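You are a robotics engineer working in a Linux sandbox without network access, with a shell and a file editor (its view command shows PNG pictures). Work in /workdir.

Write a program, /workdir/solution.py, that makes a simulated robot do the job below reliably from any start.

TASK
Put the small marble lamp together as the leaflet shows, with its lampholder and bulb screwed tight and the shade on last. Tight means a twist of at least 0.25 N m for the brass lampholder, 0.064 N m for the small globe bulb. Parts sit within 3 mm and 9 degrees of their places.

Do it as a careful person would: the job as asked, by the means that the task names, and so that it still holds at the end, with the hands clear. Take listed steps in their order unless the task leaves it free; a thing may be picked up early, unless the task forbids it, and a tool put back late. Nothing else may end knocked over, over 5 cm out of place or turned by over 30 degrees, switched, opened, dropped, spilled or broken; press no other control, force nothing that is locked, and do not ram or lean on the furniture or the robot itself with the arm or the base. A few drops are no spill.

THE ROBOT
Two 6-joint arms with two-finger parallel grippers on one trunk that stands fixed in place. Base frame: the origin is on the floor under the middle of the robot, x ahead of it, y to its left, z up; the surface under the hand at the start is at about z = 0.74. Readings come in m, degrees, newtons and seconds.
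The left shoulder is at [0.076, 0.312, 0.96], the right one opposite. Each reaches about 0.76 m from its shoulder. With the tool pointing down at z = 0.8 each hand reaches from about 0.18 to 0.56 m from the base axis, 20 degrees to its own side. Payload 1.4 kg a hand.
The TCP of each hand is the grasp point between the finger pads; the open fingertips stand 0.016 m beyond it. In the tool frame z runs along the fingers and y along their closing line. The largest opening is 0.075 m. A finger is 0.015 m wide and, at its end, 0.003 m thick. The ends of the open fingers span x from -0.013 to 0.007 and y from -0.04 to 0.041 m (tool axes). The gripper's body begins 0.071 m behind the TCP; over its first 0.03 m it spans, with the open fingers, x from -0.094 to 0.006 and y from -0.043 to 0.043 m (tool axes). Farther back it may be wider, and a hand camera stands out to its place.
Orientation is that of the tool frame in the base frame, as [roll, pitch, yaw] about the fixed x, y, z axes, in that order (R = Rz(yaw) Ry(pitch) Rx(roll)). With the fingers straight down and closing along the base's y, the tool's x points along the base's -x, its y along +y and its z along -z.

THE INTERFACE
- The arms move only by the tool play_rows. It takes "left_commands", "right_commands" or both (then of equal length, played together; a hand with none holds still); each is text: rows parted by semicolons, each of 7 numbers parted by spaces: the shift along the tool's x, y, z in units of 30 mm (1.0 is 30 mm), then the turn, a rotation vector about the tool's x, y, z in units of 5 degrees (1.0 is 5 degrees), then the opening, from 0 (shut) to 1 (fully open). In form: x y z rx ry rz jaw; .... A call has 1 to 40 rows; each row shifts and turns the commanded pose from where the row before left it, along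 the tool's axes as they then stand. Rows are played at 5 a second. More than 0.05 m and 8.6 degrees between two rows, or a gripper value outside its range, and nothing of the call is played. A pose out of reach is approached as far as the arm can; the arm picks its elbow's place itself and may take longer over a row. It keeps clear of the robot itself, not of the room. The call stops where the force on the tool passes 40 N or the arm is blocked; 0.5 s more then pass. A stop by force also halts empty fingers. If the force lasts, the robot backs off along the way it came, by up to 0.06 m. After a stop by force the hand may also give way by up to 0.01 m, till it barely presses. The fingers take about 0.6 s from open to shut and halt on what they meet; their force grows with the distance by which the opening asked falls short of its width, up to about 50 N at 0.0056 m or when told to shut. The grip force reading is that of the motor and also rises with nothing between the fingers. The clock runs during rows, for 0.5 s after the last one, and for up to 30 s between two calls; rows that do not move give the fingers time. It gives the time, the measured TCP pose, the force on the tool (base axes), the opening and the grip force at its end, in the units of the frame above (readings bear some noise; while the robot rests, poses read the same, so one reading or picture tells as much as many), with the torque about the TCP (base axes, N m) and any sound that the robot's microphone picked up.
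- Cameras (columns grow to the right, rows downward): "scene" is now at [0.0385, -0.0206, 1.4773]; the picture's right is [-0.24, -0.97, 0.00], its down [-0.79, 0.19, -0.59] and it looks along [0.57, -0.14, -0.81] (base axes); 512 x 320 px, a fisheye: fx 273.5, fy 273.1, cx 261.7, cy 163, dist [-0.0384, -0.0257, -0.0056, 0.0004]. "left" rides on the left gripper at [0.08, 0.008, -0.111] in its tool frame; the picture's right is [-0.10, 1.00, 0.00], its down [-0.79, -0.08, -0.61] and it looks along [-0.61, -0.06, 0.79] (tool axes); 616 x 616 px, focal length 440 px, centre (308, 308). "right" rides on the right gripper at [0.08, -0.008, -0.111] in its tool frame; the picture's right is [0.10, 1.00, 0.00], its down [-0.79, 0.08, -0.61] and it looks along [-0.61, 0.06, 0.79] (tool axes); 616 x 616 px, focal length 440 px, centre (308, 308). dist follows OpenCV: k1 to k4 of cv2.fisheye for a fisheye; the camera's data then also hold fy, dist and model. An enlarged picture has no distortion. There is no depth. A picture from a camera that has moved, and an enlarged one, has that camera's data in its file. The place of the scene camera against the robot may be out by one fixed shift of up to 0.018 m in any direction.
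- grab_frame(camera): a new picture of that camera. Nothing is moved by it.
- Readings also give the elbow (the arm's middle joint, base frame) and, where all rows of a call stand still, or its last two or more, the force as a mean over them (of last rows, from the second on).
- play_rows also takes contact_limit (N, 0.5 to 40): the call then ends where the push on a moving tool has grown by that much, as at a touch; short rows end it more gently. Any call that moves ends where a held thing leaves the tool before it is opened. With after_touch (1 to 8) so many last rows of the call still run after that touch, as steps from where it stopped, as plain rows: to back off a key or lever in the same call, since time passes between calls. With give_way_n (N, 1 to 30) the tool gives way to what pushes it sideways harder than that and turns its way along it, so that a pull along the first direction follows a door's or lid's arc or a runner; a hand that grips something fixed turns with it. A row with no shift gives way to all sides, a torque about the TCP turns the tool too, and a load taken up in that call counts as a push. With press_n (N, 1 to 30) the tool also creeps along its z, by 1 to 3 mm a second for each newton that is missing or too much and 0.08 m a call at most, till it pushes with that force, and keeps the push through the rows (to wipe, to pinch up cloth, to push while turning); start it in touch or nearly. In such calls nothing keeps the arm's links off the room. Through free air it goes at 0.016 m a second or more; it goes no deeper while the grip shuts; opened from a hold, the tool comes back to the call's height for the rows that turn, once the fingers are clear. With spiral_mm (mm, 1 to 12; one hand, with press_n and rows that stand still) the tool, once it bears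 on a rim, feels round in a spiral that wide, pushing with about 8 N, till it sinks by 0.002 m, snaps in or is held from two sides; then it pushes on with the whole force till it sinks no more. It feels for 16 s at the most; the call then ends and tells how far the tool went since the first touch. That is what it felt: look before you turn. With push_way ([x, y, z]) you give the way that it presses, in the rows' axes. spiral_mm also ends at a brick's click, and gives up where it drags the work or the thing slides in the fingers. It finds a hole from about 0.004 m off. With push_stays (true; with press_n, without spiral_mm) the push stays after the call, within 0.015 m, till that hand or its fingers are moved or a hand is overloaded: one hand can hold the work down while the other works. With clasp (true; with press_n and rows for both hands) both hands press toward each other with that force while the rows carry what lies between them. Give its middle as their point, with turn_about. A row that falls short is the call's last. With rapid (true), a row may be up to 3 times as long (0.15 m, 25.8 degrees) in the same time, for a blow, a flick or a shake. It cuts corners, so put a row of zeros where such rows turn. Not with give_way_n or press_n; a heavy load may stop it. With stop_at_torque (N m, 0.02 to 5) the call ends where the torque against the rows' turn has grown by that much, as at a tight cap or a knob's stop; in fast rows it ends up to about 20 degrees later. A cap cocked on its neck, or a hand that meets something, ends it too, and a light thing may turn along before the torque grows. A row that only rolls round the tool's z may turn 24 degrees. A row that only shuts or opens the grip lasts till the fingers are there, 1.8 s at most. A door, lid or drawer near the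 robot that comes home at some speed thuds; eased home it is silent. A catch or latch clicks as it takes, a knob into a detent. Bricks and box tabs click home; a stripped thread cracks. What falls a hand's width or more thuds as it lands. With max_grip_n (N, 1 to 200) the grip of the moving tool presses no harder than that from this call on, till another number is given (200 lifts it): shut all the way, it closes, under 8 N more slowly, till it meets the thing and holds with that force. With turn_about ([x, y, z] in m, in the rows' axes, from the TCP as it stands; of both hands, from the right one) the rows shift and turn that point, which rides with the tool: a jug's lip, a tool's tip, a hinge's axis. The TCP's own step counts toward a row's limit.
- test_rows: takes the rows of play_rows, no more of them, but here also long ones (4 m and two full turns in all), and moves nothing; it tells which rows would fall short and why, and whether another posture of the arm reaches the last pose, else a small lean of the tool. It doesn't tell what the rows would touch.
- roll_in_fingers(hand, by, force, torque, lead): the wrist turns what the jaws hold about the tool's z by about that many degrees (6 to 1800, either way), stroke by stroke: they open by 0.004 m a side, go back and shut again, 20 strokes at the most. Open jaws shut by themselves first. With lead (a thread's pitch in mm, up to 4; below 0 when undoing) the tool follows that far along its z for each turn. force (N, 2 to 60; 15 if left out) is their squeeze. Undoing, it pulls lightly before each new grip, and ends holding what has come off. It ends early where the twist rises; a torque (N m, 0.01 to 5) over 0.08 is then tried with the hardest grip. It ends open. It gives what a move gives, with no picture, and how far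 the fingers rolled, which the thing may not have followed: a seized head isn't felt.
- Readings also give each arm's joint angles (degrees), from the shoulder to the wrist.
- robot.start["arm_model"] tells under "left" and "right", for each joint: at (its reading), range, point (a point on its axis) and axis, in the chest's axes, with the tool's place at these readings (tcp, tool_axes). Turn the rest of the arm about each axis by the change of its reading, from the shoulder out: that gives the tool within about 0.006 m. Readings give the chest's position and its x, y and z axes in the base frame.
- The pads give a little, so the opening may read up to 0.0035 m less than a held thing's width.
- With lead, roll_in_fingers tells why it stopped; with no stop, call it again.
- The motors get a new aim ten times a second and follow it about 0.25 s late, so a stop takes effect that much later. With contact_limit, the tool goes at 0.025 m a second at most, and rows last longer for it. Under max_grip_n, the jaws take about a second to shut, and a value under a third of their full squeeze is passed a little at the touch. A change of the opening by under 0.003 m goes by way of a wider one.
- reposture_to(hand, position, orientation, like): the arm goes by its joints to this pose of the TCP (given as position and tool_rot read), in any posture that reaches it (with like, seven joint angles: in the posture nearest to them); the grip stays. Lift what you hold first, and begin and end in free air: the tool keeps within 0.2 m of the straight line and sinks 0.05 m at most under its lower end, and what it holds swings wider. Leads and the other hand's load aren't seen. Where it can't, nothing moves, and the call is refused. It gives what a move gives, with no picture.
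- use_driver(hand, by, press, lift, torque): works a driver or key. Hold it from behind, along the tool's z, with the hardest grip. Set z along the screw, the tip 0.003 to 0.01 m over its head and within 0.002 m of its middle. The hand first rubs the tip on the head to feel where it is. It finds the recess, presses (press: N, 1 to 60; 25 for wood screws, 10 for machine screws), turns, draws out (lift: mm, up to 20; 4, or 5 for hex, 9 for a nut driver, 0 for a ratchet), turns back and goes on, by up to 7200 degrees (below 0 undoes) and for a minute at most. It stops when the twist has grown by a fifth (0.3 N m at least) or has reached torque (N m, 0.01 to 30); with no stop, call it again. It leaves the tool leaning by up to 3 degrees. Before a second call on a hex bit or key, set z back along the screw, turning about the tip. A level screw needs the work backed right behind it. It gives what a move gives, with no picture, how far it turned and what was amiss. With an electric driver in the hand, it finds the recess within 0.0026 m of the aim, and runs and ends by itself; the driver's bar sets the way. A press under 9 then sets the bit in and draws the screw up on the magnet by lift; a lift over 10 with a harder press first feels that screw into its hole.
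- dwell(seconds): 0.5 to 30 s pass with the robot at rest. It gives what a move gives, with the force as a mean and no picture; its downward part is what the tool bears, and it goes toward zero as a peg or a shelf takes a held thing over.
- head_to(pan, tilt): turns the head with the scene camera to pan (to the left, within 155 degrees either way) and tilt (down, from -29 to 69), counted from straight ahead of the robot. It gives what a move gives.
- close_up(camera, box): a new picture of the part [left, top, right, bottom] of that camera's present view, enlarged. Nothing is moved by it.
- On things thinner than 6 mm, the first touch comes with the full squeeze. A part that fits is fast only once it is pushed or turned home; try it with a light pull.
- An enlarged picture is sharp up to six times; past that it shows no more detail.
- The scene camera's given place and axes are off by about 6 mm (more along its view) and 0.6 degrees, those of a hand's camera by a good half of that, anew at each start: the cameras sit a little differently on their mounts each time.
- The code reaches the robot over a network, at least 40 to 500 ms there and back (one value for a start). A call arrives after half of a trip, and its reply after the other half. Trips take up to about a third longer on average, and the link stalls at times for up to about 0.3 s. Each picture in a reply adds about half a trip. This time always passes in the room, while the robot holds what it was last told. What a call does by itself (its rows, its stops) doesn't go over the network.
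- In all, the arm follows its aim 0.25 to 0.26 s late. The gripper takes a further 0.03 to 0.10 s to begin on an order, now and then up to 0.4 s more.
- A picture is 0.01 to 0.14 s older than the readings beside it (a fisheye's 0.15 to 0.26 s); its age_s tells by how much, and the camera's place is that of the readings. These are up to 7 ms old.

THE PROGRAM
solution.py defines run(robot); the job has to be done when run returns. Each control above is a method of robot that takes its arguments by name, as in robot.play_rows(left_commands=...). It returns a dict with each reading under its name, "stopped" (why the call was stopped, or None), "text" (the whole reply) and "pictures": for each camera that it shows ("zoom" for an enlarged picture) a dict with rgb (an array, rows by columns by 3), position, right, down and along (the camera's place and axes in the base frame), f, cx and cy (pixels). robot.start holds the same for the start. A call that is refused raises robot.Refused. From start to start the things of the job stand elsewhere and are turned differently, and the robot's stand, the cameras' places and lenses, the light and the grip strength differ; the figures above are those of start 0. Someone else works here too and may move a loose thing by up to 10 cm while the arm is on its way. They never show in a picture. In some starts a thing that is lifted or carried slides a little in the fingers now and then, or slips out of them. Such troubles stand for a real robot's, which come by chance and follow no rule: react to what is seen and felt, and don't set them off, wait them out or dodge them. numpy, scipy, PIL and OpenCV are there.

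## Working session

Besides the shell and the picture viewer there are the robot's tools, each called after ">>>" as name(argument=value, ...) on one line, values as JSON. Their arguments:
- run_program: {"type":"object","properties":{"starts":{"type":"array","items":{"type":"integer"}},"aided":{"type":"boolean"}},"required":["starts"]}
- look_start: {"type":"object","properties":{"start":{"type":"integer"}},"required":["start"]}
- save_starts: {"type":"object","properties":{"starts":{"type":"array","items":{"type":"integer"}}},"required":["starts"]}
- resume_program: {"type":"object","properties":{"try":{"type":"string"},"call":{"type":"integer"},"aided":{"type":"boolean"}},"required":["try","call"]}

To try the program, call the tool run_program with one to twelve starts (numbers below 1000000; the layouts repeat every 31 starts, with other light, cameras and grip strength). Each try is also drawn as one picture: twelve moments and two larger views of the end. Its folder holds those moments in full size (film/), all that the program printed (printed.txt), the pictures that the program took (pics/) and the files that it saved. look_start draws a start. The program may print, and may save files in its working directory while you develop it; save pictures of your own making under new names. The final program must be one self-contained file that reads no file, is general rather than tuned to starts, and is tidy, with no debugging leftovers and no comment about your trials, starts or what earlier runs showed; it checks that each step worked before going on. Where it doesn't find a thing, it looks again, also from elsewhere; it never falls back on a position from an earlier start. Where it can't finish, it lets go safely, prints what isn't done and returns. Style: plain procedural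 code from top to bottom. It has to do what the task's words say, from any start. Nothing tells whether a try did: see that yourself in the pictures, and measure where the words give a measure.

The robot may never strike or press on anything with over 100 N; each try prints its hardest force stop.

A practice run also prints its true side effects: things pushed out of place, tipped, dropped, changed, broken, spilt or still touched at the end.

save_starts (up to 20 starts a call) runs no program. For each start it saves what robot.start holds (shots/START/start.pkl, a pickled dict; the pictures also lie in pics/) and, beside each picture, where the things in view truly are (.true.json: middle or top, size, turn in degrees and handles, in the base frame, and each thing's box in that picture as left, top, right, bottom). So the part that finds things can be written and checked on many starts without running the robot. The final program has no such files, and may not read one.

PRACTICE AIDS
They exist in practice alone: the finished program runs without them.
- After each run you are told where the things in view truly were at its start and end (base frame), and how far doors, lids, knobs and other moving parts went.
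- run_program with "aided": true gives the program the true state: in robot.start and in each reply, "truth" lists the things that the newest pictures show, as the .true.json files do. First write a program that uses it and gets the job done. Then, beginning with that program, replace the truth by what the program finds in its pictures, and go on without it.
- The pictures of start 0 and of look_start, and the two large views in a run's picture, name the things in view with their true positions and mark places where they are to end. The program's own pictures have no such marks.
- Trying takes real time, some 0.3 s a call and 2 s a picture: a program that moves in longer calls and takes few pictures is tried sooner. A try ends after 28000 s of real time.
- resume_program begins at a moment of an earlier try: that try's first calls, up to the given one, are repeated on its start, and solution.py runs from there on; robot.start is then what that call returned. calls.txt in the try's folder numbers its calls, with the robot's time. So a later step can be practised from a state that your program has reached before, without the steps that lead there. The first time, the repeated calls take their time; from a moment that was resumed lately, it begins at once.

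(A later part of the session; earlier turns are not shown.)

```bash
cd /workdir; cat src/60_look.py src/70_plan.py
```

```text
# ---------------------------------------------------------------- looking

STANDING = firmness([1.5, 1.5, 0.2], [FLAT, FLAT, 1.5])
THREADED = firmness([0.5, 0.5, 3], [0.2, 0.2, 1.5])


def scene_view(w, box):
    picture = w["robot"].close_up(camera="scene", box=[int(edge) for edge in box])["pictures"]["zoom"]
    view = make_view(picture, w["scene"])
    arms = [body for hand in HANDS for body in arm_bodies(hand, true_pose(w[hand]), w[hand]["opening"])]
    view["arms"] = [dict(body, T=inv(view["T"]) @ body["T"]) for body in arms + [TRUNK]]
    return view


def scene_close_up(w, point, radius):
    """An enlarged view of the scene camera round a point."""
    lens = w["lens"]
    x, y, z = apply(inv(w["scene"] @ camera_pose(lens)), point)
    angle = np.arctan2(np.hypot(x, y), z)
    angle *= 1 + sum(k * angle ** (2 * n + 2) for n, k in enumerate(lens["dist"]))
    half = np.clip(lens["f"] * radius / np.linalg.norm([x, y, z]), 42, 155)
    middle = [lens["cx"], lens["cy"]] + lens["f"] * angle * unit(np.array([x, y]))
    middle = middle.clip(half, np.array(lens["rgb"].shape[1::-1]) - half)
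    return scene_view(w, [*(middle - half), *(middle + half)])


def table_view(w):
    """A sharp view of the whole table."""
    w["lens"] = w["robot"].grab_frame(camera="scene")["pictures"]["scene"]
    return mosaic([scene_view(w, [left, top, left + 136, top + 136]) for left in (72, 190, 308) for top in (56, 136)])


def trunk_offset(view, middle, outward, length):
    """How far from its place an edge of the trunk shows. It is the first step in tone, going outward."""
    offsets = np.outer(np.arange(-32, 33) * MM, outward)
    edge = middle + np.outer(np.linspace(-0.5, 0.5, 31) * length, np.cross(outward, UP))
    pixels = project(view, edge + offsets[:, None])
    tone = sample(view["tone"], pixels)
    steps = np.median(np.linalg.norm(tone[4:] - tone[:-4], axis=2) * in_picture(view, pixels[2:-2]), axis=1)
    first = (steps > 6).argmax()
    return offsets[2 + first + steps[first:first + 5].argmax()] * (steps.max() > 6)


def level_scene(w, view):
    """Correct the scene camera so that the things found stand upright on the table, and the trunk is in its place."""
    ties = [(view, None, view["read"], firmness(12, 0.6))]
    ties += [(thing, None, thing["T"], firmness([50, 50, FLAT], [FLAT, FLAT, 3])) for thing in w["things"]]
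    bodies = [thing for thing in w["things"] if thing["kind"] != "leaflet"]
    adjust([view], bodies, [], ties, view["T"][:3, 3], (6, 5, 4, 3, 2, 2, 1.5))
    x, y, z = TRUNK_CORNER
    for share, edge in ((1, ([x, 0, z], [1, 0, 0], 0.2)), (1, ([x - 0.01, y, z], [0, 1, 0], 0.01)),
                        (0.5, ([x - 0.01, -y, z], [0, -1, 0], 0.01))):
        back = pose(-share * trunk_offset(view, *edge))
        for thing in w["things"] + [view]:
            thing["T"] = back @ thing["T"]
    w["scene"] = view["T"] @ inv(view["read"])
    for leaflet in things_of(w, "leaflet"):
        lay_on(view, leaflet, bodies, [-2 * DEG, 0, 2 * DEG], 0.04)


def things_of(w, kind):
    return [thing for thing in w["things"] if thing["kind"] == kind]


def missing(w, kind):
    """How many things of this kind should be on the table and aren't accounted for."""
    return (EXTRAS + ORDER[w["done"]:]).count(kind) - len(things_of(w, kind))


def find_all(w, view, colours, *kinds, least=0.25):
    """Find the missing things of these kinds, the surest first.

    Once the work has begun, parts may have fallen over, against something or onto the tray.
    """
    while any(missing(w, kind) for kind in kinds):
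        rests, known = [(kind, 0) for kind in kinds], w["things"]
        if w["done"] or w["tried"]:
            rests += [(hold["kind"], hold["tilt"]) for hold in HOLDS if hold["tilt"]] + [*product(SLABS, (25, 55))]
            known = things_but(w, *things_of(w, "tray"))
        found = [find(view, colours, kind, w["lamp"]["shape"] if kind == "foot" else SHAPES[kind],
                      known if kind == ORDER[w["done"]] else w["things"], tilt)
                 for kind, tilt in rests if kind in kinds and missing(w, kind)]
        thing = max(found, key=lambda entry: entry["likeness"])
        if thing["likeness"] < least:
            return
        if thing["kind"] == ORDER[w["done"]]:
            lift_onto(view, thing, things_of(w, "tray") + things_of(w, "band"))
        w["things"].append(thing)


def find_bands(w, view, colours):
    """Bands that lie on the tray's ridges."""
    for tray in things_of(w, "tray"):
        for ridge in tray["shape"][1:]:
            band = {"kind": "band", "shape": SHAPES["band"], "T": tray["T"] @ pose([0, ridge["middle"][1], RIDGE])}
            lay_on(view, band, w["things"], [-2 * DEG, 0, 2 * DEG], 0.004)
            known = any(np.linalg.norm(middle_of(other) - middle_of(band)) < 0.02 for other in things_of(w, "band"))
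            shows = support(view, band, [])[0] > max(support(view, dict(tray, shape=[ridge]), [])[0], 0.3)
            if missing(w, "band") and shows and coloured(view, band, [], colours) > 0.6 and not known:
                w["things"].append(band)


def in_place(view, thing, things, colours):
    others = [other for other in things if other is not thing and other["kind"] != "tray"]
    share, count = support(view, thing, things)
    return coloured(view, thing, others, colours) > 0.45 and (share > 0.4 or count < 8)


def on_lamp(w, part):
    off = np.linalg.norm(part["T"][:2, 3] - w["lamp"]["T"][:2, 3])
    return off < 0.012 and 0.01 < height_of(part) < ENTRY[w["done"]] - 0.004


def find_on_lamp(w, view, colours):
    """The part of the present step, if it has been left at some height on the lamp or has fallen on its plate."""
    step, kind, foot = w["done"], ORDER[w["done"]], w["lamp"]["T"]
    tries = [{"kind": kind, "shape": SHAPES[kind], "T": raised(foot, height)}
             for height in np.arange(SEAT[step], ENTRY[step] - 0.004, MM)]
    for hold, x, y in product(HOLDS, (-0.04, 0, 0.04), (-0.04, 0, 0.04)):
        if hold["kind"] == kind and (x or y):
            part = dict(tries[0], T=foot @ pose([x, y, PLATE]) @ resting(SHAPES[kind], hold["tilt"]))
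            lay_on(view, part, w["things"], turns_to_try(kind, hold["tilt"]), 0.025)
            on_plate = 0.02 < np.abs(apply(inv(foot), middle_of(part))[:2]).max() < 0.067
            if on_plate and support(view, part, w["things"])[1] > 25:
                tries.append(part)
    part = max(tries, key=lambda thing: support(view, thing, w["things"])[0] * coloured(view, thing, [], colours))
    if support(view, part, w["things"])[0] > 0.55 and coloured(view, part, [], colours) > 0.6:
        w["things"].append(part)


def turn_by_marks(w, thing, marks, turns):
    """Give the thing the one of these turns at which its brass marks stand out, if one clearly does."""
    view, scores = scene_close_up(w, middle_of(thing), 0.1), np.zeros(len(turns))
    _, green, blue = np.moveaxis(np.log(cv2.GaussianBlur(view["rgb"], (0, 0), 1.5) + 4), 2, 0)
    for k, turn in enumerate(turns):
        eye, points = view["T"][:3, 3], apply(thing["T"] @ upright([0, 0, 0], turn), marks * MM)
        seen = ~hidden(eye, 0.99 * points[0] + 0.01 * eye, w["things"]) & ~behind_arms(view, points[0])
        yellow = sample(green - blue, project(view, points))
        scores[k] = (np.tanh((yellow[0] - yellow[1:].max(0)).clip(0) / 0.3) - 0.25) @ seen
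    best = turns[scores.argmax()]
    if scores.max() > scores[np.abs(wrap(turns - best, 120 * DEG)) > 6 * DEG].max() + 4:
        thing["T"] = thing["T"] @ upright([0, 0, 0], best)


def see_spokes(w, shade):
    turn_by_marks(w, shade, SPOKES, np.arange(-60, 60, 0.5) * DEG)
    for arm in (w[hand] for hand in HANDS if w[hand]["held"] is shade):
        arm["grip"] = inv(true_pose(arm)) @ shade["T"]


def survey(w):
    """Keep the things that still show where they were, and find the others."""
    view, first = table_view(w), not any(w[hand]["calibrated"] for hand in HANDS)
    colours = colour_masks(view)
    held = [w[hand]["held"] for hand in HANDS if w[hand]["held"]]
    w["things"] = held + [thing for thing in things_but(w, *held) if in_place(view, thing, w["things"], colours)]
    for kind in ("leaflet", "foot"):
        find_all(w, view, colours, kind)
    if missing(w, "foot"):
        if first:
            w["robot"].head_to(pan=25 * (-1) ** len(w["troubles"]), tilt=55)
            w["things"] = []
        raise RuntimeError("the lamp's foot isn't in sight")
    w["lamp"] = things_of(w, "foot")[0]
    if w["tried"] and missing(w, ORDER[w["done"]]):
        find_on_lamp(w, view, colours)
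    for kind in ("shade", "tray"):
        find_all(w, view, colours, kind)
    if first:
        level_scene(w, view)
    find_bands(w, view, colours)
    for kinds in (["holder", "ring", "band"], ["taper", "flared", "bulb"], ["green"]):
        find_all(w, view, colours, *kinds)
    if w["troubles"].count(w["done"]) > 1:
        find_all(w, view, colours, ORDER[w["done"]], least=0.12)
    if first:
        level_scene(w, view)
    turn_by_marks(w, w["lamp"], DOT, np.arange(4) * 90 * DEG)
    for shade in things_of(w, "shade"):
        if not any(shade is part for part in held):
            see_spokes(w, shade)


def mount_of(arm):
    return twisted(np.eye(4), arm["errors"][MOUNT], CAMERA)


def hand_picture(w, arm):
    return w["robot"].grab_frame(camera=arm["name"])["pictures"][arm["name"]]


def hand_view(arm, picture):
    tool = true_pose(arm)
    view = make_view(picture, tool @ mount_of(arm) @ inv(arm["read"]))
    view["arms"] = hand_bodies(inv(view["T"]) @ tool, arm["opening"]) + [dict(TRUNK, T=inv(view["T"]))]
    return view


def learn(arm, model, twist, after):
    """Update the arm's errors from the twist that a fit gave its camera, and the covariance it left."""
    before = model @ arm["doubt"] @ model.T
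    gain = arm["doubt"] @ model.T @ np.linalg.inv(before)
    arm["errors"] = arm["errors"] + gain @ twist
    arm["doubt"] = arm["doubt"] - gain @ (before - after) @ gain.T


def see_fingers(arm, picture):
    """Learn the camera's place on the hand from where the fingers show."""
    view = hand_view(arm, picture)
    view["T"], view["arms"] = inv(true_pose(arm)) @ view["T"], []
    start, fingers = view["T"], fingers_at(np.eye(4), arm["opening"], FINGER_LINES)
    points, ways = (np.concatenate(part) for part in zip(*[outline(view, finger, []) for finger in fingers]))
    doubt = arm["doubt"][MOUNT, MOUNT]
    shift = best_shift(view, points, ways, 12000 * np.sqrt(doubt[1, 1]))[1]
    view["T"] = start @ pose(np.r_[-shift * 0.13 / view["f"], 0])
    after = adjust([view], fingers, [], [(view, None, start, np.linalg.inv(doubt))], CAMERA, (8, 6, 4, 3, 2, 1.5))
    if min(support(view, finger, [])[0] for finger in fingers) > 0.6:
        learn(arm, np.eye(len(ERROR_SPREAD))[MOUNT], twist_between(start, view["T"], CAMERA), after)


def in_fingers(arm):
    """How a held part may lie against where it is taken to be."""
    part = PARTS[arm["held"]["kind"]]
    return firmness([part["slide"], 0.7, 3], part["wobble"], rot(UP * yaw_of(true_pose(arm))))


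def borne_out(views, body, bodies):
    """The share of the body's outline that these views bear out; a glimpse of it counts for less."""
    shares, counts = np.array([support(view, body, bodies) for view in views]).T
    return shares @ np.sqrt(counts) / (np.sqrt(counts).sum() + 1)


def seek_in_fingers(arm, views, part, bodies):
    """Fit the held part anew, from all the ways in which it may have slid or turned between the fingers."""
    tool, start, slide = true_pose(arm), part["T"], 2 * PARTS[part["kind"]]["slide"]
    axes, about = rot(UP * yaw_of(tool)), apply(tool, np.array(arm["hold"]["pad"]) * MM)
    ways = product((-slide, 0, slide), (-12, -6, 0, 6), [0], (-10, 0, 10))
    if part["kind"] == "bulb":
        ways = product([0], (-6, 0), range(-30, 31, 10), range(-30, 31, 10))
    tries = [(borne_out(views, part, bodies) + 0.05, start)]
    for ahead, up, roll, pitch in ways:
        part["T"] = twisted(start, np.r_[axes @ [ahead, 0, up] * MM, axes @ [roll, pitch, 0] * DEG], about)
        for reaches in ((8, 5), (3, 1.5)):
            adjust(views, [part], bodies, [(part, None, part["T"], in_fingers(arm) / 4)], about, reaches)
        far = np.linalg.norm(twist_between(start, part["T"], about) * np.repeat([5, 0.25], 3))
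        tries.append((borne_out(views, part, bodies) - far, part["T"]))
    part["T"] = max(tries, key=lambda entry: entry[0])[1]


def look(w, arm, focus, from_head=False, picture=None):
    """Fit the hand's camera, the thing in focus and any held part to new pictures.

    Returns whether they all showed as expected; only then is anything learnt.
    """
    held, about = arm["held"], true_pose(arm)[:3, 3]
    view = hand_view(arm, picture or hand_picture(w, arm))
    start, model = view["T"], error_model(arm["name"], arm["read"], arm["load"], about)
    doubt = model @ arm["doubt"] @ model.T
    near = [thing for thing in w["things"] if thing is focus or thing is held or
            (thing["kind"] not in ("leaflet", "shade") and in_picture(view, project(view, middle_of(thing)), -60))]
    screens = [thing for thing in w["things"] if not any(thing is other for other in near)]
    views = [view]
    if from_head:
        views.append(scene_close_up(w, middle_of(held or focus) - UP * 0.03, 0.06 + width_of(held or focus) / 2))
    places = [v["T"] for v in views]
    swing = 3 * np.sqrt(np.trace(doubt[3:, 3:]) + np.trace(doubt[:3, :3]) / 0.2 ** 2)
    for coarse in (swing > 4 * DEG, swing <= 4 * DEG):
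        copies = [dict(thing) for thing in near]
        checked = [copy for copy, thing in zip(copies, near) if thing is focus or thing is held]
        for v, T in zip(views, places):
            v["T"] = T
        ties = [(view, None, start, np.linalg.inv(doubt))] + [(v, None, v["T"], firmness(0.8, 0.15)) for v in views[1:]]
        for copy, thing in zip(copies, near):
            firm = (in_fingers(arm) if thing is held else 100 * STANDING if thing is w["lamp"] else
                    THREADED if on_lamp(w, thing) else STANDING)
            ties.append((copy, view if thing is held else None, thing["T"], firm))
        if coarse:
            standing = [copy for copy, thing in zip(copies, near) if thing is not held]
            swing_camera(view, standing, screens, np.clip(swing, 5.5 * DEG, 12 * DEG))
            for copy, thing in zip(copies, near):
                if thing is held:
                    copy["T"] = view["T"] @ inv(start) @ thing["T"]
        after = adjust(views, copies, screens, ties, about, (12, 8, 6, 4, 3, 2, 1.5))
        for copy, thing in zip(copies, near):
            if thing is held and borne_out(views, copy, copies + screens) < 0.7:
                seek_in_fingers(arm, views, copy, copies + screens)
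        if all(borne_out(views, copy, copies + screens) > (0.46 if arm["calibrated"] else 0.56) for copy in checked):
            learn(arm, model, twist_between(start, view["T"], about), after[:6, :6])
            for copy, thing in zip(copies, near):
                if thing is held or (thing is focus and thing is not w["lamp"]):
                    thing["T"] = copy["T"]
            if held:
                arm["grip"] = inv(true_pose(arm)) @ held["T"]
            return True
    return False


def lies_askew(w, arm, part):
    """Fit a loose part anew, in all the ways that it may lean on something. Tells whether it lies much otherwise."""
    picture = hand_picture(w, arm)
    look(w, arm, part, picture=picture)
    start, about, rough = part["T"], middle_of(part), []
    views = [hand_view(arm, picture), scene_close_up(w, about, 0.08)]
    best = max(borne_out(views, part, things_but(w, part)) + 0.15, 0.6)
    for turn in Rotation.from_quat(np.random.default_rng(0).normal(size=(3000, 4))).as_rotvec() if best < 0.9 else []:
        T = twisted(start, np.r_[UP * 0.005, turn], about)
        points, ways = outline(dict(views[0], arms=[]), dict(part, T=T), [], 10)
        if len(points) and (T[2, 2] > 0 or part["kind"] not in SLABS):
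            score, shift = best_shift(views[0], points, ways, 50)
            rough.append((score, slid(views[0], T, about, shift)))
    for _, T in sorted(rough, key=lambda entry: entry[0])[-40:]:
        trial = dict(part, T=T)
        adjust(views, [trial], [], [(trial, None, T, firmness(5, 8))], about, (14, 10, 7, 5, 3, 1.5))
        if borne_out(views, trial, []) > best and levels_of(trial).min() > TABLE - 0.004:
            best = borne_out(views, trial, [])
            alike = [trial["T"] @ upright([0, 0, 0], turn) for turn in like_turns(part["kind"])]
            part["T"] = min(alike, key=lambda T: T[2, 0])
    if np.linalg.norm((part["T"] - start)[:3, 2]) < 3 * DEG and np.linalg.norm(middle_of(part) - about) < 6 * MM:
        part["T"] = part["T"] @ upright([0, 0, 0], like_turn(part["kind"], inv(part["T"]) @ start))
        return False
    return True


def search(w, kind):
    """Look over the table with the hands' cameras, for a part that the head doesn't see."""
    for hand, (x, y, heading) in product(HANDS, ((0.25, 0.22, -95), (0.5, 0.22, -70), (0.36, 0.25, 70))):
        arm, goal = w[hand], pose([x, y * SIDE[hand], 0.97], tool_axes(heading * DEG * SIDE[hand], 0))
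        if missing(w, kind) and room(arm, [goal], hand_balls(FULL_OPENING), w["things"])[0] > 0.02:
            park(w, w[OTHER[hand]])
            arm["jaw"] = FULL_OPENING
            travel(w, arm, goal)
            view = hand_view(arm, hand_picture(w, arm))
            colours = colour_masks(view)
            find_bands(w, view, colours)
            find_all(w, view, colours, kind)


def calibrate(w, arm):
    """Learn the arm's errors by looking at the lamp's foot from several sides."""
    hand, foot = arm["name"], w["lamp"]["T"][:3, 3]
    bearing, seen = stance_of(hand, w["lamp"]["T"])[0], 0
    stands = [(-30, 15, 0.15, 0.19, 0.07), (5, 25, 0.14, 0.17, 0.05),
              (40, 25, 0.13, 0.16, 0.065), (20, 45, 0.12, 0.14, 0.06)]
    for turn, slant, back, height, jaw in np.roll(stands, -len(w["troubles"]), axis=0):
        heading = bearing - SIDE[hand] * turn * DEG
        goal = pose(foot + [-back * np.cos(heading), -back * np.sin(heading), height], tool_axes(heading, slant * DEG))
        gap = room(arm, [goal], hand_balls(FULL_OPENING), obstacles(w, arm))[0]
        if gap > 0.025 and joint_room(arm, goal) > 6 * DEG:
            arm["jaw"] = jaw
            travel(w, arm, goal)
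            picture = hand_picture(w, arm)
            see_fingers(arm, picture)
            if not look(w, arm, w["lamp"], picture=picture):
                break
            seen += 1
    if not seen:
        raise RuntimeError(f"the {hand} hand's camera doesn't show the lamp's foot")
    arm["calibrated"], arm["misread"] = True, joints_for(hand, arm["read"])[0] - joints_for(hand, true_pose(arm))[0]


# ---------------------------------------------------------------- choosing grasps

NOTCH = 15 * DEG
RELAY_COST = 12


def like_turns(kind):
    """The turns about its axis that leave the part the same."""
    return np.arange(0, 360, PARTS[kind]["alike"]) * DEG


def like_turn(kind, T):
    """The one of those turns that is nearest to the pose's."""
    return yaw_of(T) - wrap(yaw_of(T), PARTS[kind]["alike"] * DEG)


def like_poses(part):
    """The part's pose and, for a slab on its edge, the one with its other face as the top."""
    flipped = twisted(part["T"], np.r_[0, 0, 0, part["T"][:3, 0] * np.pi], middle_of(part))
    return [part["T"], flipped] if part["kind"] in SLABS and lean_of(part["T"]) > 60 * DEG else [part["T"]]


def spun(poses, turns):
    return np.array([upright([0, 0, 0], turn) for turn in turns])[:, None] @ poses


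def hold_for(kind, T):
    return min((hold for hold in HOLDS if hold["kind"] == kind), key=lambda hold: abs(hold["tilt"] * DEG - lean_of(T)))


def grasps_for(hold):
    """Tool poses in the part's frame, by like turn and by way of gripping."""
    pad, spot, (least, most) = np.array(hold["pad"]) * MM, np.array(hold["spot"]) * MM, hold["slants"]
    ways = [pose(spot * [1, side, 1] - R @ pad, R) for side in ((1, -1) if spot[1] else (1,))
            for R in (tool_axes(0, slant * DEG) for slant in range(least, most + 1, 5))]
    if hold["kind"] == "shade":
        ways = [upright([0, 0, 0], k * NOTCH) @ way for k in range(8) for way in ways]
    return spun(ways, like_turns(hold["kind"]))


def open_width(hold):
    return min(hold["width"] * MM + 0.022, FULL_OPENING)


def strain(arm, hold, tools, heights, bodies):
    """How awkward it is for the arm to go through these heights above each tool pose; infinite if it can't."""
    balls = np.unique(np.r_[hand_balls(open_width(hold)), hand_balls(hold["width"] * MM)], axis=0)
    poses = (np.array([pose(UP * height) for height in heights])[:, None, None] @ tools).reshape(-1, 4, 4)
    joints, bulky = joint_room(arm, poses), balls[:, 3] > 0.009
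    cost = np.full(len(poses), np.inf)
    able = (joints > 3 * DEG) & (np.abs(poses[:, 2, 1]) < 0.55) & (poses[:, 2, 2] < -0.1)
    if able.any():
        gap, fingers = (room(arm, poses[able], some, bodies) for some in (balls[bulky], balls[~bulky]))
        cramp = 3 * (1 - gap / 0.025).clip(0) ** 2 + 20 * (1 - gap / (6 * MM)).clip(0)
        cramp += 3 * (fingers < 2 * MM) + 25 * (fingers < 0)
        bend = 6 * (1 - joints[able] / (15 * DEG)).clip(0) ** 2 + 20 * poses[able, 2, 1] ** 2
        cost[able] = np.where(np.minimum(gap, fingers + 2 * MM) > 0, cramp + bend, np.inf)
    return cost.reshape(len(heights), *tools.shape[:2]).max(0)


def picking_cost(w, arm, part, hold, tools):
    bodies = things_but(w, part, w["lamp"] if on_lamp(w, part) else None)
    cost = strain(arm, hold, tools, np.linspace(0, hold["hover"] * MM, 3), bodies)
    able = np.isfinite(cost)
    pads = tools[able, :3] @ np.r_[np.array(hold["pad"]) * MM, 1]
    for height in (0, hold["hover"] * MM):
        cost[able] += 15 * screened(raised(tools[able], height), pads, bodies)
    return cost


def drop_of(step, grasps):
    """How far above its seat the part must be let go, for the rod not to meet the palm."""
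    tip = ((ROD_TOP - SEAT[step]) * UP - grasps[..., :3, 3]) * grasps[..., :3, 2]
    return ((tip.sum(-1) + 0.056) / np.minimum(grasps[..., 2, 2], -0.01)).clip(0)


def placing_cost(w, arm, part, hold, grasps):
    step = w["done"]
    seat, bodies = raised(w["lamp"]["T"], SEAT[step]), things_but(w, part, w["lamp"])
    tools = seat @ grasps
    cost = strain(arm, hold, tools, np.linspace(0, ENTRY[step] - SEAT[step] + 0.025, 4), bodies)
    if part["kind"] in THREADS:
        cost += strain(arm, hold, seat @ upright([0, 0, 0], -2 * NOTCH) @ grasps, [0], bodies)
    drop, slant = drop_of(step, grasps) / MM, np.arctan2(-tools[..., 2, 0], -tools[..., 2, 2]) / DEG
    hidden_from_head = tools[..., 1, 1] ** 2
    cost += drop / 8 + ((slant - 40) / 35) ** 2 + 1.5 * hidden_from_head
    return np.where((drop > 15) | (slant < -12) | (slant > 78), np.inf, cost)


def best_grasp(w, part, T):
    """The cheapest way to take the part from this pose: cost, arm and grasp.

    A grasp with which the part can't go on the lamp costs more, as it must be put down and taken anew.
    """
    hold, choices = hold_for(part["kind"], T), []
    overhangs = part["kind"] == "band" and not hold["tilt"] and abs(T[2, 3] - TABLE - RIDGE) < 4 * MM
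    for arm, deeper in product([w[hand] for hand in HANDS], (0, 4) if overhangs else (0,)):
        grasps = raised(grasps_for(hold), -deeper * MM)
        tools, relay = T @ grasps, RELAY_COST + 8 * (grasps[0, :, 2, 2] + 0.85) ** 2
        cost = picking_cost(w, arm, part, hold, tools)
        cost += np.minimum(placing_cost(w, arm, part, hold, grasps).min(0), relay)
        for hand, tool in w["tried"]:
            cost += 1.5 * (hand == arm["name"]) * (np.abs(tools - tool).max((2, 3)) < 0.2)
        choices.append((cost.min() - deeper / 2, arm, grasps[np.unravel_index(cost.argmin(), cost.shape)]))
    return min(choices, key=lambda entry: entry[0])


def best_yaw(w, arm):
    """How to turn the held part on the lamp; None if the arm can't put it there as it is held."""
    turns = like_turns(arm["held"]["kind"])
    cost = placing_cost(w, arm, arm["held"], arm["hold"], spun([inv(arm["grip"])], turns))[:, 0]
    return turns[cost.argmin()] if cost.min() < RELAY_COST + 2 else None


def best_spot(w, arm):
    """A free place on the table for the held part, and a way to rest there, from which it is easy to take on."""
    part, grasp, choices = arm["held"], inv(arm["grip"]), []
    places = table_grid(0.04)[3:11, 7:-6].reshape(-1, 3)
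    gaps = clearance(places[:, None] + UP * [[0.01], [0.06]], np.full(2, 0.75 * width_of(part)), things_but(w, part))
    frames = np.array([[upright(place, yaw) for yaw in np.arange(24) * NOTCH] for place in places])
    tilts = [hold["tilt"] for hold in HOLDS if hold["kind"] == part["kind"] and hold["tilt"] <= arm["hold"]["tilt"]]
    for tilt, flip in ((tilt, flip) for tilt in tilts for flip in ((0, np.pi) if tilt % 180 else (0,))):
        spots = frames @ resting(part["shape"], tilt) @ upright([0, 0, 0], flip - like_turn(part["kind"], grasp))
        cost = picking_cost(w, arm, part, arm["hold"], spots @ grasp)
        cost += np.where(gaps > 0.015, 2 - 40 * gaps, np.inf)[:, None] + tilt / 10
        for i, j in np.random.default_rng(len(w["troubles"])).permutation(np.argwhere(cost < cost.min() + 1.5))[:30]:
            choices.append((cost[i, j] + best_grasp(w, part, spots[i, j])[0] + abs(places[i, 1]), spots[i, j]))
    if not choices:
        raise RuntimeError(f"there is no free place for the {part['kind']}")
    return min(choices, key=lambda entry: entry[0])[1]


def best_stroke(w, arm, yaw):
    """The first and the last yaw of a clockwise stroke that takes in the held part's present one."""
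    part, yaws = arm["held"], yaw + np.arange(6, -7, -1) * NOTCH
    tools = raised(w["lamp"]["T"], SEAT[w["done"]]) @ spun([inv(arm["grip"])], yaws)
    cost = strain(arm, arm["hold"], tools, [0, 0.01], things_but(w, part, w["lamp"]))[:, 0].clip(0, 9)
    _, first, last = min((cost[a:b + 1].max() + 0.6 * (a - b) - 0.01 * a, yaws[a], yaws[b])
                         for a in range(7) for b in range(max(a + 2, 6), a + 7))
    return first, last
```

```bash
cd /workdir; cat src/40_arm.py src/50_motion.py
```

```text
# ---------------------------------------------------------------- the arm's geometry

JOINT_LOW = np.array([-148, -88, 2, -88, -88, -118]) * DEG
JOINT_HIGH = np.array([148, 118, 175, 88, 88, 118]) * DEG


def joints_for(hand, T):
    """Joint angles for tool poses, the points (base, shoulder, elbow, wrist, hand's root) and the joints' axes."""
    p, x, z = T[..., :3, 3], T[..., :3, 0], T[..., :3, 2]
    base = np.array([0.06, 0.3 * SIDE[hand], 0.96]) + 0 * p
    root = p - 0.044 * x - 0.1663 * z
    out = unit((root - base) * [1, 1, 0])
    side = np.cross(UP, out)
    swing = (z * side).sum(-1)
    link = unit(z - swing[..., None] * side)
    wrist, shoulder = root - 0.074 * link, base + 0.02 * out
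    ahead, above = ((wrist - shoulder) * out).sum(-1), (wrist - shoulder)[..., 2]
    span, upper, fore = np.hypot(ahead, above), 0.264, np.hypot(0.245, 0.06)
    at_shoulder = np.arccos(np.clip((upper ** 2 + span ** 2 - fore ** 2) / (2 * upper * span), -1, 1))
    at_elbow = np.arccos(np.clip((span ** 2 - upper ** 2 - fore ** 2) / (2 * upper * fore), -1, 1))
    lean, bend = np.arctan2(ahead, above) - at_shoulder, at_elbow + np.arctan2(0.06, 0.245)
    pitch = wrap(np.arctan2((link * out).sum(-1), link[..., 2]) - lean - bend)
    hinge = np.cross(link, side)
    roll = np.arctan2((np.cross(-hinge, x) * z).sum(-1), -(hinge * x).sum(-1))
    elbow = shoulder + upper * (np.sin(lean)[..., None] * out + np.cos(lean)[..., None] * UP)
    angles = [np.arctan2(out[..., 1], out[..., 0]), lean, bend, pitch, np.arcsin(swing.clip(-1, 1)), roll]
    points, axes = [base, shoulder, elbow, wrist, root, root], [UP + 0 * p, side, side, side, hinge, z]
    return np.stack(angles, -1), np.stack(points, -2), np.stack(axes, -2)


def joint_room(arm, T):
    """How far the nearest joint reads from its end, or the elbow from being stretched out."""
    angles = joints_for(arm["name"], T)[0] + arm["misread"]
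    return np.minimum(np.minimum(angles - JOINT_LOW, JOINT_HIGH - angles).min(-1), (angles[..., 2] - 24 * DEG) / 2)


def within_range(hand, T):
    """The pose, turned on its spot as far as it takes to keep the joints off their ends."""
    for _ in range(4):
        angles, _, axes = joints_for(hand, T)
        T = pose(T[:3, 3], rot((angles.clip(JOINT_LOW + DEG, JOINT_HIGH - DEG) - angles) @ axes) @ T[:3, :3])
    return T


def finger_shape(side):
    levels = [(17, -7, 4), (-14, -31, 10), (-38, -44, 20), (-71, -94, 28)]
    return [solid([(x, side * y, z) for z, far, thick in pair for x in (far, 7) for y in (-0.3, thick)])
            for pair in zip(levels, levels[1:])]


def finger_lines(side):
    """A finger's outline as the hand's own camera sees it."""
    return [wire(*[(6, side * y, z) for y, z in ((0.5, 16), (2, 16), (3, 13.7), (8.6, -14), (18.7, -38))]),
            wire((-5.5, 0, 15.2), (-13, 0, 7.5), (-27, 0, -11), (-40, 0, -35))]


FINGERS = [finger_shape(1), finger_shape(-1)]
FINGER_LINES = [finger_lines(1), finger_lines(-1)]
PALM = [box((-94, 6), (-50, 50), (-100, -56)), box((-76, -12), (-32, 32), (-200, -100))]
STICK = [box((-12, 78), (-12, 12), (-126, -112)), box((74, 102), (-20, 20), (-135, -107))]
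LINKS = [[square((70, -35), (70, 300))],
         [solid([(x, y, z) for z, top in ((-35, -90), (285, -35)) for x in (top, 35) for y in (-35, 35)])],
         [square((70, -35), (70, 110)), box((-85, -30), (-32, 32), (42, 106))]]
TRUNK = {"shape": [box((-200, 162), (-433, 433), (830, 860))], "T": np.eye(4)}
TRUNK_CORNER = TRUNK["shape"][0]["points"].max(0)
CAMERA = np.array([0.08, 0, -0.111])


def fingers_at(T, opening, shapes=FINGERS):
    return [{"shape": shape, "T": T @ pose([0, side * opening / 2, 0])} for shape, side in zip(shapes, (1, -1))]


def hand_bodies(T, opening):
    return [{"shape": PALM, "T": T}] + fingers_at(T, opening)


def arm_bodies(hand, T, opening):
    _, points, axes = joints_for(hand, T)
    ways = unit(points[2:5] - points[1:4])
    links = [{"shape": shape, "T": pose(p, np.c_[np.cross(axes[1], z), axes[1], z])}
             for shape, p, z in zip(LINKS, points[1:4], ways)]
    return hand_bodies(T, opening) + [{"shape": STICK, "T": T}] + links


def hand_balls(opening):
    """Balls (x, y, z, radius) that fill the hand, in the tool's frame."""
    rows = [(14, -5, 2, 3), (5, -13, 2.7, 4), (-6, -20, 3.6, 4), (-18, -27, 5, 4),
            (-32, -32, 8, 3), (-48, -58, 11, 3), (-64, -84, 12, 5)]
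    fingers = [(x, side * (opening / MM / 2 + r), z, r)
               for side in (1, -1) for z, far, r, count in rows for x in np.linspace(6 - r, far, count)]
    palm = [(x, y, -80, 18) for x in (-10, -44, -78) for y in (-36, -12, 12, 36)]
    body = [(-44, 0, z, 40) for z in (-110, -140, -170)]
    camera = [(x, 0, -119, 10) for x in (10, 30, 50, 70)] + [(88, y, -121, 15) for y in (-8, 8)]
    return np.array(fingers + palm + body + camera) * MM


def clearance(centres, radii, bodies):
    """For each set of balls, the least gap to the bodies; gaps over 5 cm aren't told apart."""
    gaps = np.full(centres.shape[:-1], 0.05) + radii
    for body in bodies:
        local = apply(inv(body["T"]), centres)
        for piece in body["shape"]:
            if piece["hides"]:
                near = ((local - piece["middle"]) ** 2).sum(-1) < (piece["radius"] + gaps) ** 2
                planes = piece["planes"]
                gaps[near] = np.minimum(gaps[near], (local[near] @ planes[:, :3].T + planes[:, 3]).max(-1))
    return (gaps - radii).min(-1)


def room(arm, poses, balls, bodies):
    """The arm's gap to the bodies, the table and the robot itself (also as it reads) at each pose."""
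    poses = np.asarray(poses)
    _, points, axes = joints_for(arm["name"], poses)
    links = [points[:, k] + share * (points[:, k + 1] - points[:, k]) for k, share in
             ((1, 0.7), (2, 0), (2, 0.25), (2, 0.5), (2, 0.75), (3, 0), (3, 0.5))] + [points[:, 4] + 0.055 * axes[:, 4]]
    centres = np.concatenate([poses[:, None, :3, 3] + balls[:, :3] @ poses[:, :3, :3].transpose(0, 2, 1),
                              np.stack(links, 1)], 1)
    radii = np.r_[balls[:, 3], np.full(len(links), 0.045)]
    bulky = radii > 0.009
    table = (centres[:, bulky, 2] - radii[bulky]).min(1) - TABLE
    turn, shift = arm["misread"] @ axes, arm["misread"] @ np.cross(points, axes)
    as_read = centres + np.cross(turn[:, None], centres) + shift[:, None]
    beyond = (np.array([centres, as_read]) - TRUNK_CORNER).clip(0)
    trunk = (np.hypot(beyond[..., 0], beyond[..., 2]) - radii).min((0, 2)) - 3 * MM
    camera = poses[:, :3, 3] + poses[:, :3, :3] @ CAMERA
    upper_arm = points[:, 1:2] + np.linspace(-0.4, 1, 15)[:, None] * (points[:, 2:3] - points[:, 1:2])
    own = np.linalg.norm(upper_arm - camera[:, None], axis=2).min(1) - 0.075
    gap = np.min([clearance(centres, radii, bodies), table, trunk], axis=0)
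    return np.where(own > 0, gap, -1.0)


def screened(tools, targets, bodies):
    """The share of a thing at each target that the trunk and the bodies hide from a hand's camera at these poses."""
    cameras = tools[..., :3, 3] + tools[..., :3, :3] @ CAMERA
    return np.mean([hidden(cameras.reshape(-1, 3), targets.reshape(-1, 3) + [x, y, 0], bodies + [TRUNK])
                    for x, y in product((-0.015, 0, 0.015), repeat=2)], axis=0).reshape(cameras.shape[:-1])


def jacobian(hand, T, about):
    _, points, axes = joints_for(hand, T)
    return np.vstack([np.cross(axes, about - points).T, axes.T])


def error_model(hand, T, load, about):
    """The twist about a point that each unknown error of the arm gives to its camera.

    The errors are: joint offsets, joint scales, joint sag under weight, the place of the whole arm,
    a remainder that holds only near the present pose and, last, the camera's place on the hand.
    """
    def shifted(point, axes=np.eye(3)):
        return np.block([[axes, np.cross(axes.T, about - point).T], [np.zeros((3, 3)), axes]])

    angles, points, axes = joints_for(hand, T)
    J = jacobian(hand, T, about)
    weights = [(15, points[1:3].mean(0)), (10, points[2:4].mean(0)), (4.5, points[3:5].mean(0)), (4, points[4]),
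               (7, apply(T, [-0.042, 0, -0.085])), (load, T[:3, 3])]
    torques = [sum(np.cross(at - points[j], -UP * weight) @ axes[j] for weight, at in weights[j - 1:])
               for j in range(1, 5)]
    return np.hstack([J, J * (angles - [0, 0.4, 1.8, 0.6, 0, 0]), J[:, 1:5] * torques, shifted(points[0]),
                      shifted(T[:3, 3]), shifted(apply(T, CAMERA), T[:3, :3])])


ERROR_SPREAD = np.r_[[2.2 * DEG] * 6, [0.6 * DEG] * 6, np.array([0.1, 0.1, 0.6, 1]) * DEG,
                     np.array([8, 8, 6]) * MM, np.array([0.4, 0.4, 0.8]) * DEG,
                     [1.2 * MM] * 3, [0.3 * DEG] * 3, [4 * MM] * 3, [0.45 * DEG] * 3]
NEARBY, MOUNT = slice(-12, -6), slice(-6, None)


# ---------------------------------------------------------------- moving

FULL_OPENING = 0.075
JOINT_STIFFNESS = np.array([80.0, 80.0, 80.0, 10.0, 10.0, 10.0])
JOINT_FRICTION = np.array([0.2, 0.35, 0.35, 0.05, 0.03, 0.03])


def read_pose(reply, hand):
    turn = Rotation.from_euler("xyz", reply[hand + "_tool_rot"], degrees=True)
    return pose(reply[hand + "_position"], turn.as_matrix())


def new_arm(hand, reply):
    """An arm's state. Its aim is where it should read; its command also makes up for the load that it bears."""
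    T = read_pose(reply, hand)
    return {"name": hand, "read": T, "aim": T, "command": T, "opening": reply[hand + "_opening"], "jaw": FULL_OPENING,
            "held": None, "hold": None, "load": 0.0, "twist": 0.0, "stopped": False, "calibrated": False,
            "errors": np.zeros(len(ERROR_SPREAD)), "doubt": np.diag(ERROR_SPREAD ** 2), "misread": np.zeros(6)}


def true_pose(arm, read=None):
    """Where the tool really is when it reads so, as far as the pictures have taught."""
    read = arm["read"] if read is None else read
    twist = error_model(arm["name"], read, arm["load"], read[:3, 3])[:, :-6] @ arm["errors"][:-6]
    return twisted(read, twist, read[:3, 3])


def reading_for(arm, T):
    read = T
    for _ in range(3):
        read = read @ inv(true_pose(arm, read)) @ T
    return read


def take_readings(arm, reply):
    read = read_pose(reply, arm["name"])
    moved = twist_between(arm["read"], read, read[:3, 3])
    keep = np.ones(len(ERROR_SPREAD))
    keep[NEARBY] = np.exp(-np.linalg.norm(moved[:3]) / 0.3 - np.linalg.norm(moved[3:]) - 0.005)
    arm["errors"] = arm["errors"] * keep
    arm["doubt"] = arm["doubt"] * np.outer(keep, keep) + np.diag((1 - keep ** 2) * ERROR_SPREAD ** 2)
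    arm["read"], arm["opening"], arm["twist"] = read, reply[arm["name"] + "_opening"], reply[arm["name"] + "_torque"][2]
    if arm["held"]:
        arm["held"]["T"] = true_pose(arm) @ arm["grip"]


def load_point(arm, T):
    return middle_of(dict(arm["held"], T=T @ arm["grip"])) if arm["held"] else T[:3, 3]


def command_for(arm, aim):
    torques = jacobian(arm["name"], aim, load_point(arm, aim))[2] * arm["load"]
    give = jacobian(arm["name"], aim, aim[:3, 3]) @ (torques / JOINT_STIFFNESS)
    return within_range(arm["name"], twisted(aim, give, aim[:3, 3]))


def felt(arm):
    """The force and torque on the tool beyond its load, from how far the soft joints are off their command."""
    hand, read = arm["name"], arm["read"]
    J = jacobian(hand, read, load_point(arm, read))
    torques = JOINT_STIFFNESS * (joints_for(hand, read)[0] - joints_for(hand, arm["command"])[0]) + J[2] * arm["load"]
    weighted = J / JOINT_FRICTION ** 2
    return np.linalg.solve(weighted @ J.T + np.diag(np.array([3, 3, 5, 0.15, 0.15, 0.5]) ** -2), weighted @ torques)


def rows_to(arm, commands):
    """Rows in whole tenths of a millimetre and of a degree, and the command that they add up to."""
    rows, now = [], arm["command"]
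    for goal in commands:
        way = inv(now) @ goal
        count = int(max(np.linalg.norm(way[:3, 3]) / 0.04, np.linalg.norm(rotvec(way[:3, :3])) / (8 * DEG))) + 1
        for left in range(count, 0, -1):
            way = inv(now) @ goal
            shift, turn = (way[:3, 3] / left).round(4), (rotvec(way[:3, :3]) / left / DEG).round(1)
            row = [*(shift / 0.03), *(turn / 5), arm["jaw"] / FULL_OPENING]
            rows.append(" ".join(f"{number:.5f}" for number in row))
            now = now @ pose(shift, rot(turn * DEG))
    return rows, now


def play(w, arm, aims, **options):
    """Take the arm through these aims. Returns why it stopped short, if it did."""
    rows, command = rows_to(arm, [command_for(arm, aim) for aim in aims])
    for first in range(0, len(rows), 40):
        reply = w["robot"].play_rows(**{arm["name"] + "_commands": ";".join(rows[first:first + 40])}, **options)
        for hand in HANDS:
            take_readings(w[hand], reply)
        if reply["stopped"] or "out of reach" in reply["text"]:
            arm["aim"], arm["command"], arm["stopped"] = arm["read"], command_for(arm, arm["read"]), True
            return reply["stopped"] or "out of reach"
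    arm["aim"], arm["command"] = aims[-1], command
    return None


def move(w, arm, aims, **options):
    stop = play(w, arm, aims, **options)
    if stop:
        raise RuntimeError(f"the {arm['name']} arm stopped: {stop}")


def way_to(arm, goal):
    now = true_pose(arm)
    return twist_between(now, goal, now[:3, 3])


def steer(w, arm, twist):
    """Shift the aim by what it takes to move the real tool by this twist."""
    now, count = true_pose(arm), int(np.linalg.norm(twist[:3]) / 0.015) + 1
    move(w, arm, [reading_for(arm, twisted(now, twist * (k + 1) / count, now[:3, 3])) @ inv(arm["read"]) @ arm["aim"]
                  for k in range(count)])


def settle(w, arm, goal, within=0.9 * MM):
    """In free air, work off what friction leaves between the tool and its goal."""
    for gain in (1.0, 0.9, 0.7, 0.7, 0.5, 0.5):
        way = way_to(arm, goal)
        if np.linalg.norm(felt(arm)[:3]) > 7:
            raise RuntimeError(f"the {arm['name']} hand touches something")
        if np.linalg.norm(way[:3]) < within and np.linalg.norm(way[3:]) < within / 0.075:
            return
        steer(w, arm, gain * way)


def lower(w, arm, goal, step, guided=False, force=2.5):
    """Go straight down to the goal, or till the tool rests on something. Returns the height that is left.

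    A guided tool is held on its line by what it carries, so it isn't steered sideways.
    """
    for _ in range(int(-way_to(arm, goal)[2] / step) + 12):
        way = way_to(arm, goal)
        if way[2] > -0.5 * MM or felt(arm)[2] > force:
            break
        twist = way * (0 if guided else 0.6)
        twist[2] = max(way[2] - 0.5 * MM, -step)
        steer(w, arm, twist)
    return -way_to(arm, goal)[2]


def lift(w, arm, height):
    steer(w, arm, np.r_[UP * height, 0, 0, 0])


def set_jaw(w, arm, opening, **options):
    arm["jaw"] = float(np.clip(opening, 0, FULL_OPENING))
    move(w, arm, [arm["aim"]] * 2, **options)


def bear_down(w, arm, force):
    """Leave the held part's weight to what it rests on, and press it down lightly."""
    arm["load"] = -force
    move(w, arm, [arm["read"]])


def let_go(w, arm, opening):
    """Stop pushing but keep any twist, so that nothing is turned back, and open the fingers."""
    arm["held"], arm["load"], arm["aim"] = None, 0.0, pose(arm["read"][:3, 3], arm["aim"][:3, :3])
    set_jaw(w, arm, opening)


def find_command(w, arm):
    """Find the command anew after a stop: it lies midway between where the arm rests coming from either side."""
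    aim, about, lags = arm["aim"], arm["aim"][:3, 3], []
    for side in (1, -1):
        away = twisted(aim, jacobian(arm["name"], aim, about) @ np.array([1, 1, -1, 2, 2, 2]) * side * DEG, about)
        move(w, arm, [away, away, aim, aim])
        lags.append(twist_between(aim, arm["read"], about))
    arm["aim"], arm["command"] = (twisted(T, np.mean(lags, axis=0), about) for T in (aim, arm["command"]))
    arm["stopped"] = False


def stance_of(hand, T):
    """A pose as bearing, distance and height from the arm's base, heading against that bearing, and slant."""
    out, heading = T[:3, 3] - [0.06, 0.3 * SIDE[hand], 0], yaw_of(T)
    bearing = np.arctan2(out[1], out[0])
    slant = np.arctan2(T[:2, 2] @ [np.cos(heading), np.sin(heading)], -T[2, 2])
    return np.array([bearing, np.hypot(*out[:2]), out[2], wrap(heading - bearing), slant])


def pose_at(hand, stance):
    bearing, distance, height, heading, slant = stance
    place = [0.06 + distance * np.cos(bearing), 0.3 * SIDE[hand] + distance * np.sin(bearing), height]
    return pose(place, tool_axes(bearing + heading, slant))


def things_but(w, *apart):
    return [thing for thing in w["things"] if not any(thing is one for one in apart)]


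def obstacles(w, arm):
    other = w[OTHER[arm["name"]]]
    return things_but(w, arm["held"]) + arm_bodies(other["name"], true_pose(other), other["opening"])


def load_balls(kind, grip):
    points = np.concatenate([piece["points"] for piece in SHAPES[kind] if piece["hides"]])
    points = points[::len(points) // 40 + 1]
    points = np.r_[points, (points + points.mean(0) * [0, 0, 1]) / 2, points * [0, 0, 1]]
    return np.c_[apply(grip, points), np.full(len(points), 4 * MM)]


def detours(start, end):
    """Lists of stances to pass on the way: none, ones over the top, and scattered ones."""
    found = [[]]
    for height in np.arange(max(start[2], end[2]), 1.2, 0.035):
        for distance in (1.0, 0.45, 0.36, 0.28):
            for calm in (1.0, 0.4):
                found.append([[s[0], min(s[1], distance), height, s[3] * calm, s[4] * calm + (1 - calm) * 45 * DEG]
                              for s in (start, end)])
    scatter = np.random.default_rng(0).normal(size=(150, 2, 5)) * [8 * DEG, 0.05, 0.08, 20 * DEG, 12 * DEG]
    scatter[..., 2] = np.abs(scatter[..., 2])
    return found + list(scatter + [start, end])


def eased(length):
    """Marks from 0 to this length, at most 1 apart and closer together at both ends."""
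    count = np.arange(int(length) + 6)
    strides = np.minimum(np.minimum(count, count[::-1]) + 1, 6)
    return np.r_[0, np.cumsum(strides)] * length / strides.sum()


def route(w, arm, goal):
    """Poses along a short way to the goal that keeps well clear of things and of the joints' ends."""
    hand, bodies = arm["name"], obstacles(w, arm)
    balls = hand_balls(max(arm["opening"], arm["jaw"]))
    if arm["held"]:
        balls = np.r_[balls, load_balls(arm["held"]["kind"], arm["grip"])]
    start, end = stance_of(hand, true_pose(arm)), stance_of(hand, goal)
    stride = np.array([3 * DEG, 0.02, 0.02, 5 * DEG, 5 * DEG]) * (0.8 if arm["held"] else 1.1)
    best = (np.inf, None)
    for detour in detours(start, end):
        stances = np.array([start, *detour, end])
        marks = np.r_[0, np.cumsum(np.abs(np.diff(stances, axis=0) / stride).max(1) + 1e-6)]
        if marks[-1] + 3 > best[0]:
            continue
        steps = eased(marks[-1])
        between = np.array([np.interp(steps, marks, values) for values in stances.T]).T
        poses = np.array([pose_at(hand, stance) for stance in between])
        joints = joint_room(arm, poses)
        if joints.min() < min(joints[0], joints[-1], 9 * DEG) - 1 * DEG:
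            continue
        gaps = room(arm, poses, balls, bodies)
        ends, away = gaps[[0, -1], None].clip(-0.008), np.array([steps, steps[::-1]])
        needed = np.where(away < 7, ends, 1).min(0).clip(None, 0.013) - 0.004
        wanted = (ends + 0.004 * away).min(0).clip(None, 0.035)
        if (gaps > needed)[away.min(0) > 1].all():
            cost = marks[-1] + (wanted - gaps.clip(-0.008)).clip(0).sum() / MM
            best = min(best, (cost, poses), key=lambda entry: entry[0])
    if best[1] is None:
        raise RuntimeError(f"the {hand} arm has no free way")
    return [*best[1][1:-1], goal]


def travel(w, arm, goal):
    aims = [reading_for(arm, T) for T in route(w, arm, goal)]
    move(w, arm, aims + aims[-1:])


def park(w, arm):
    side = SIDE[arm["name"]]
    goal = pose([0.17, 0.56 * side, 0.98], tool_axes(50 * DEG * side, 20 * DEG))
    if np.linalg.norm(way_to(arm, goal)[:3]) > 0.04:
        travel(w, arm, goal)
    if arm["stopped"]:
        find_command(w, arm)
```

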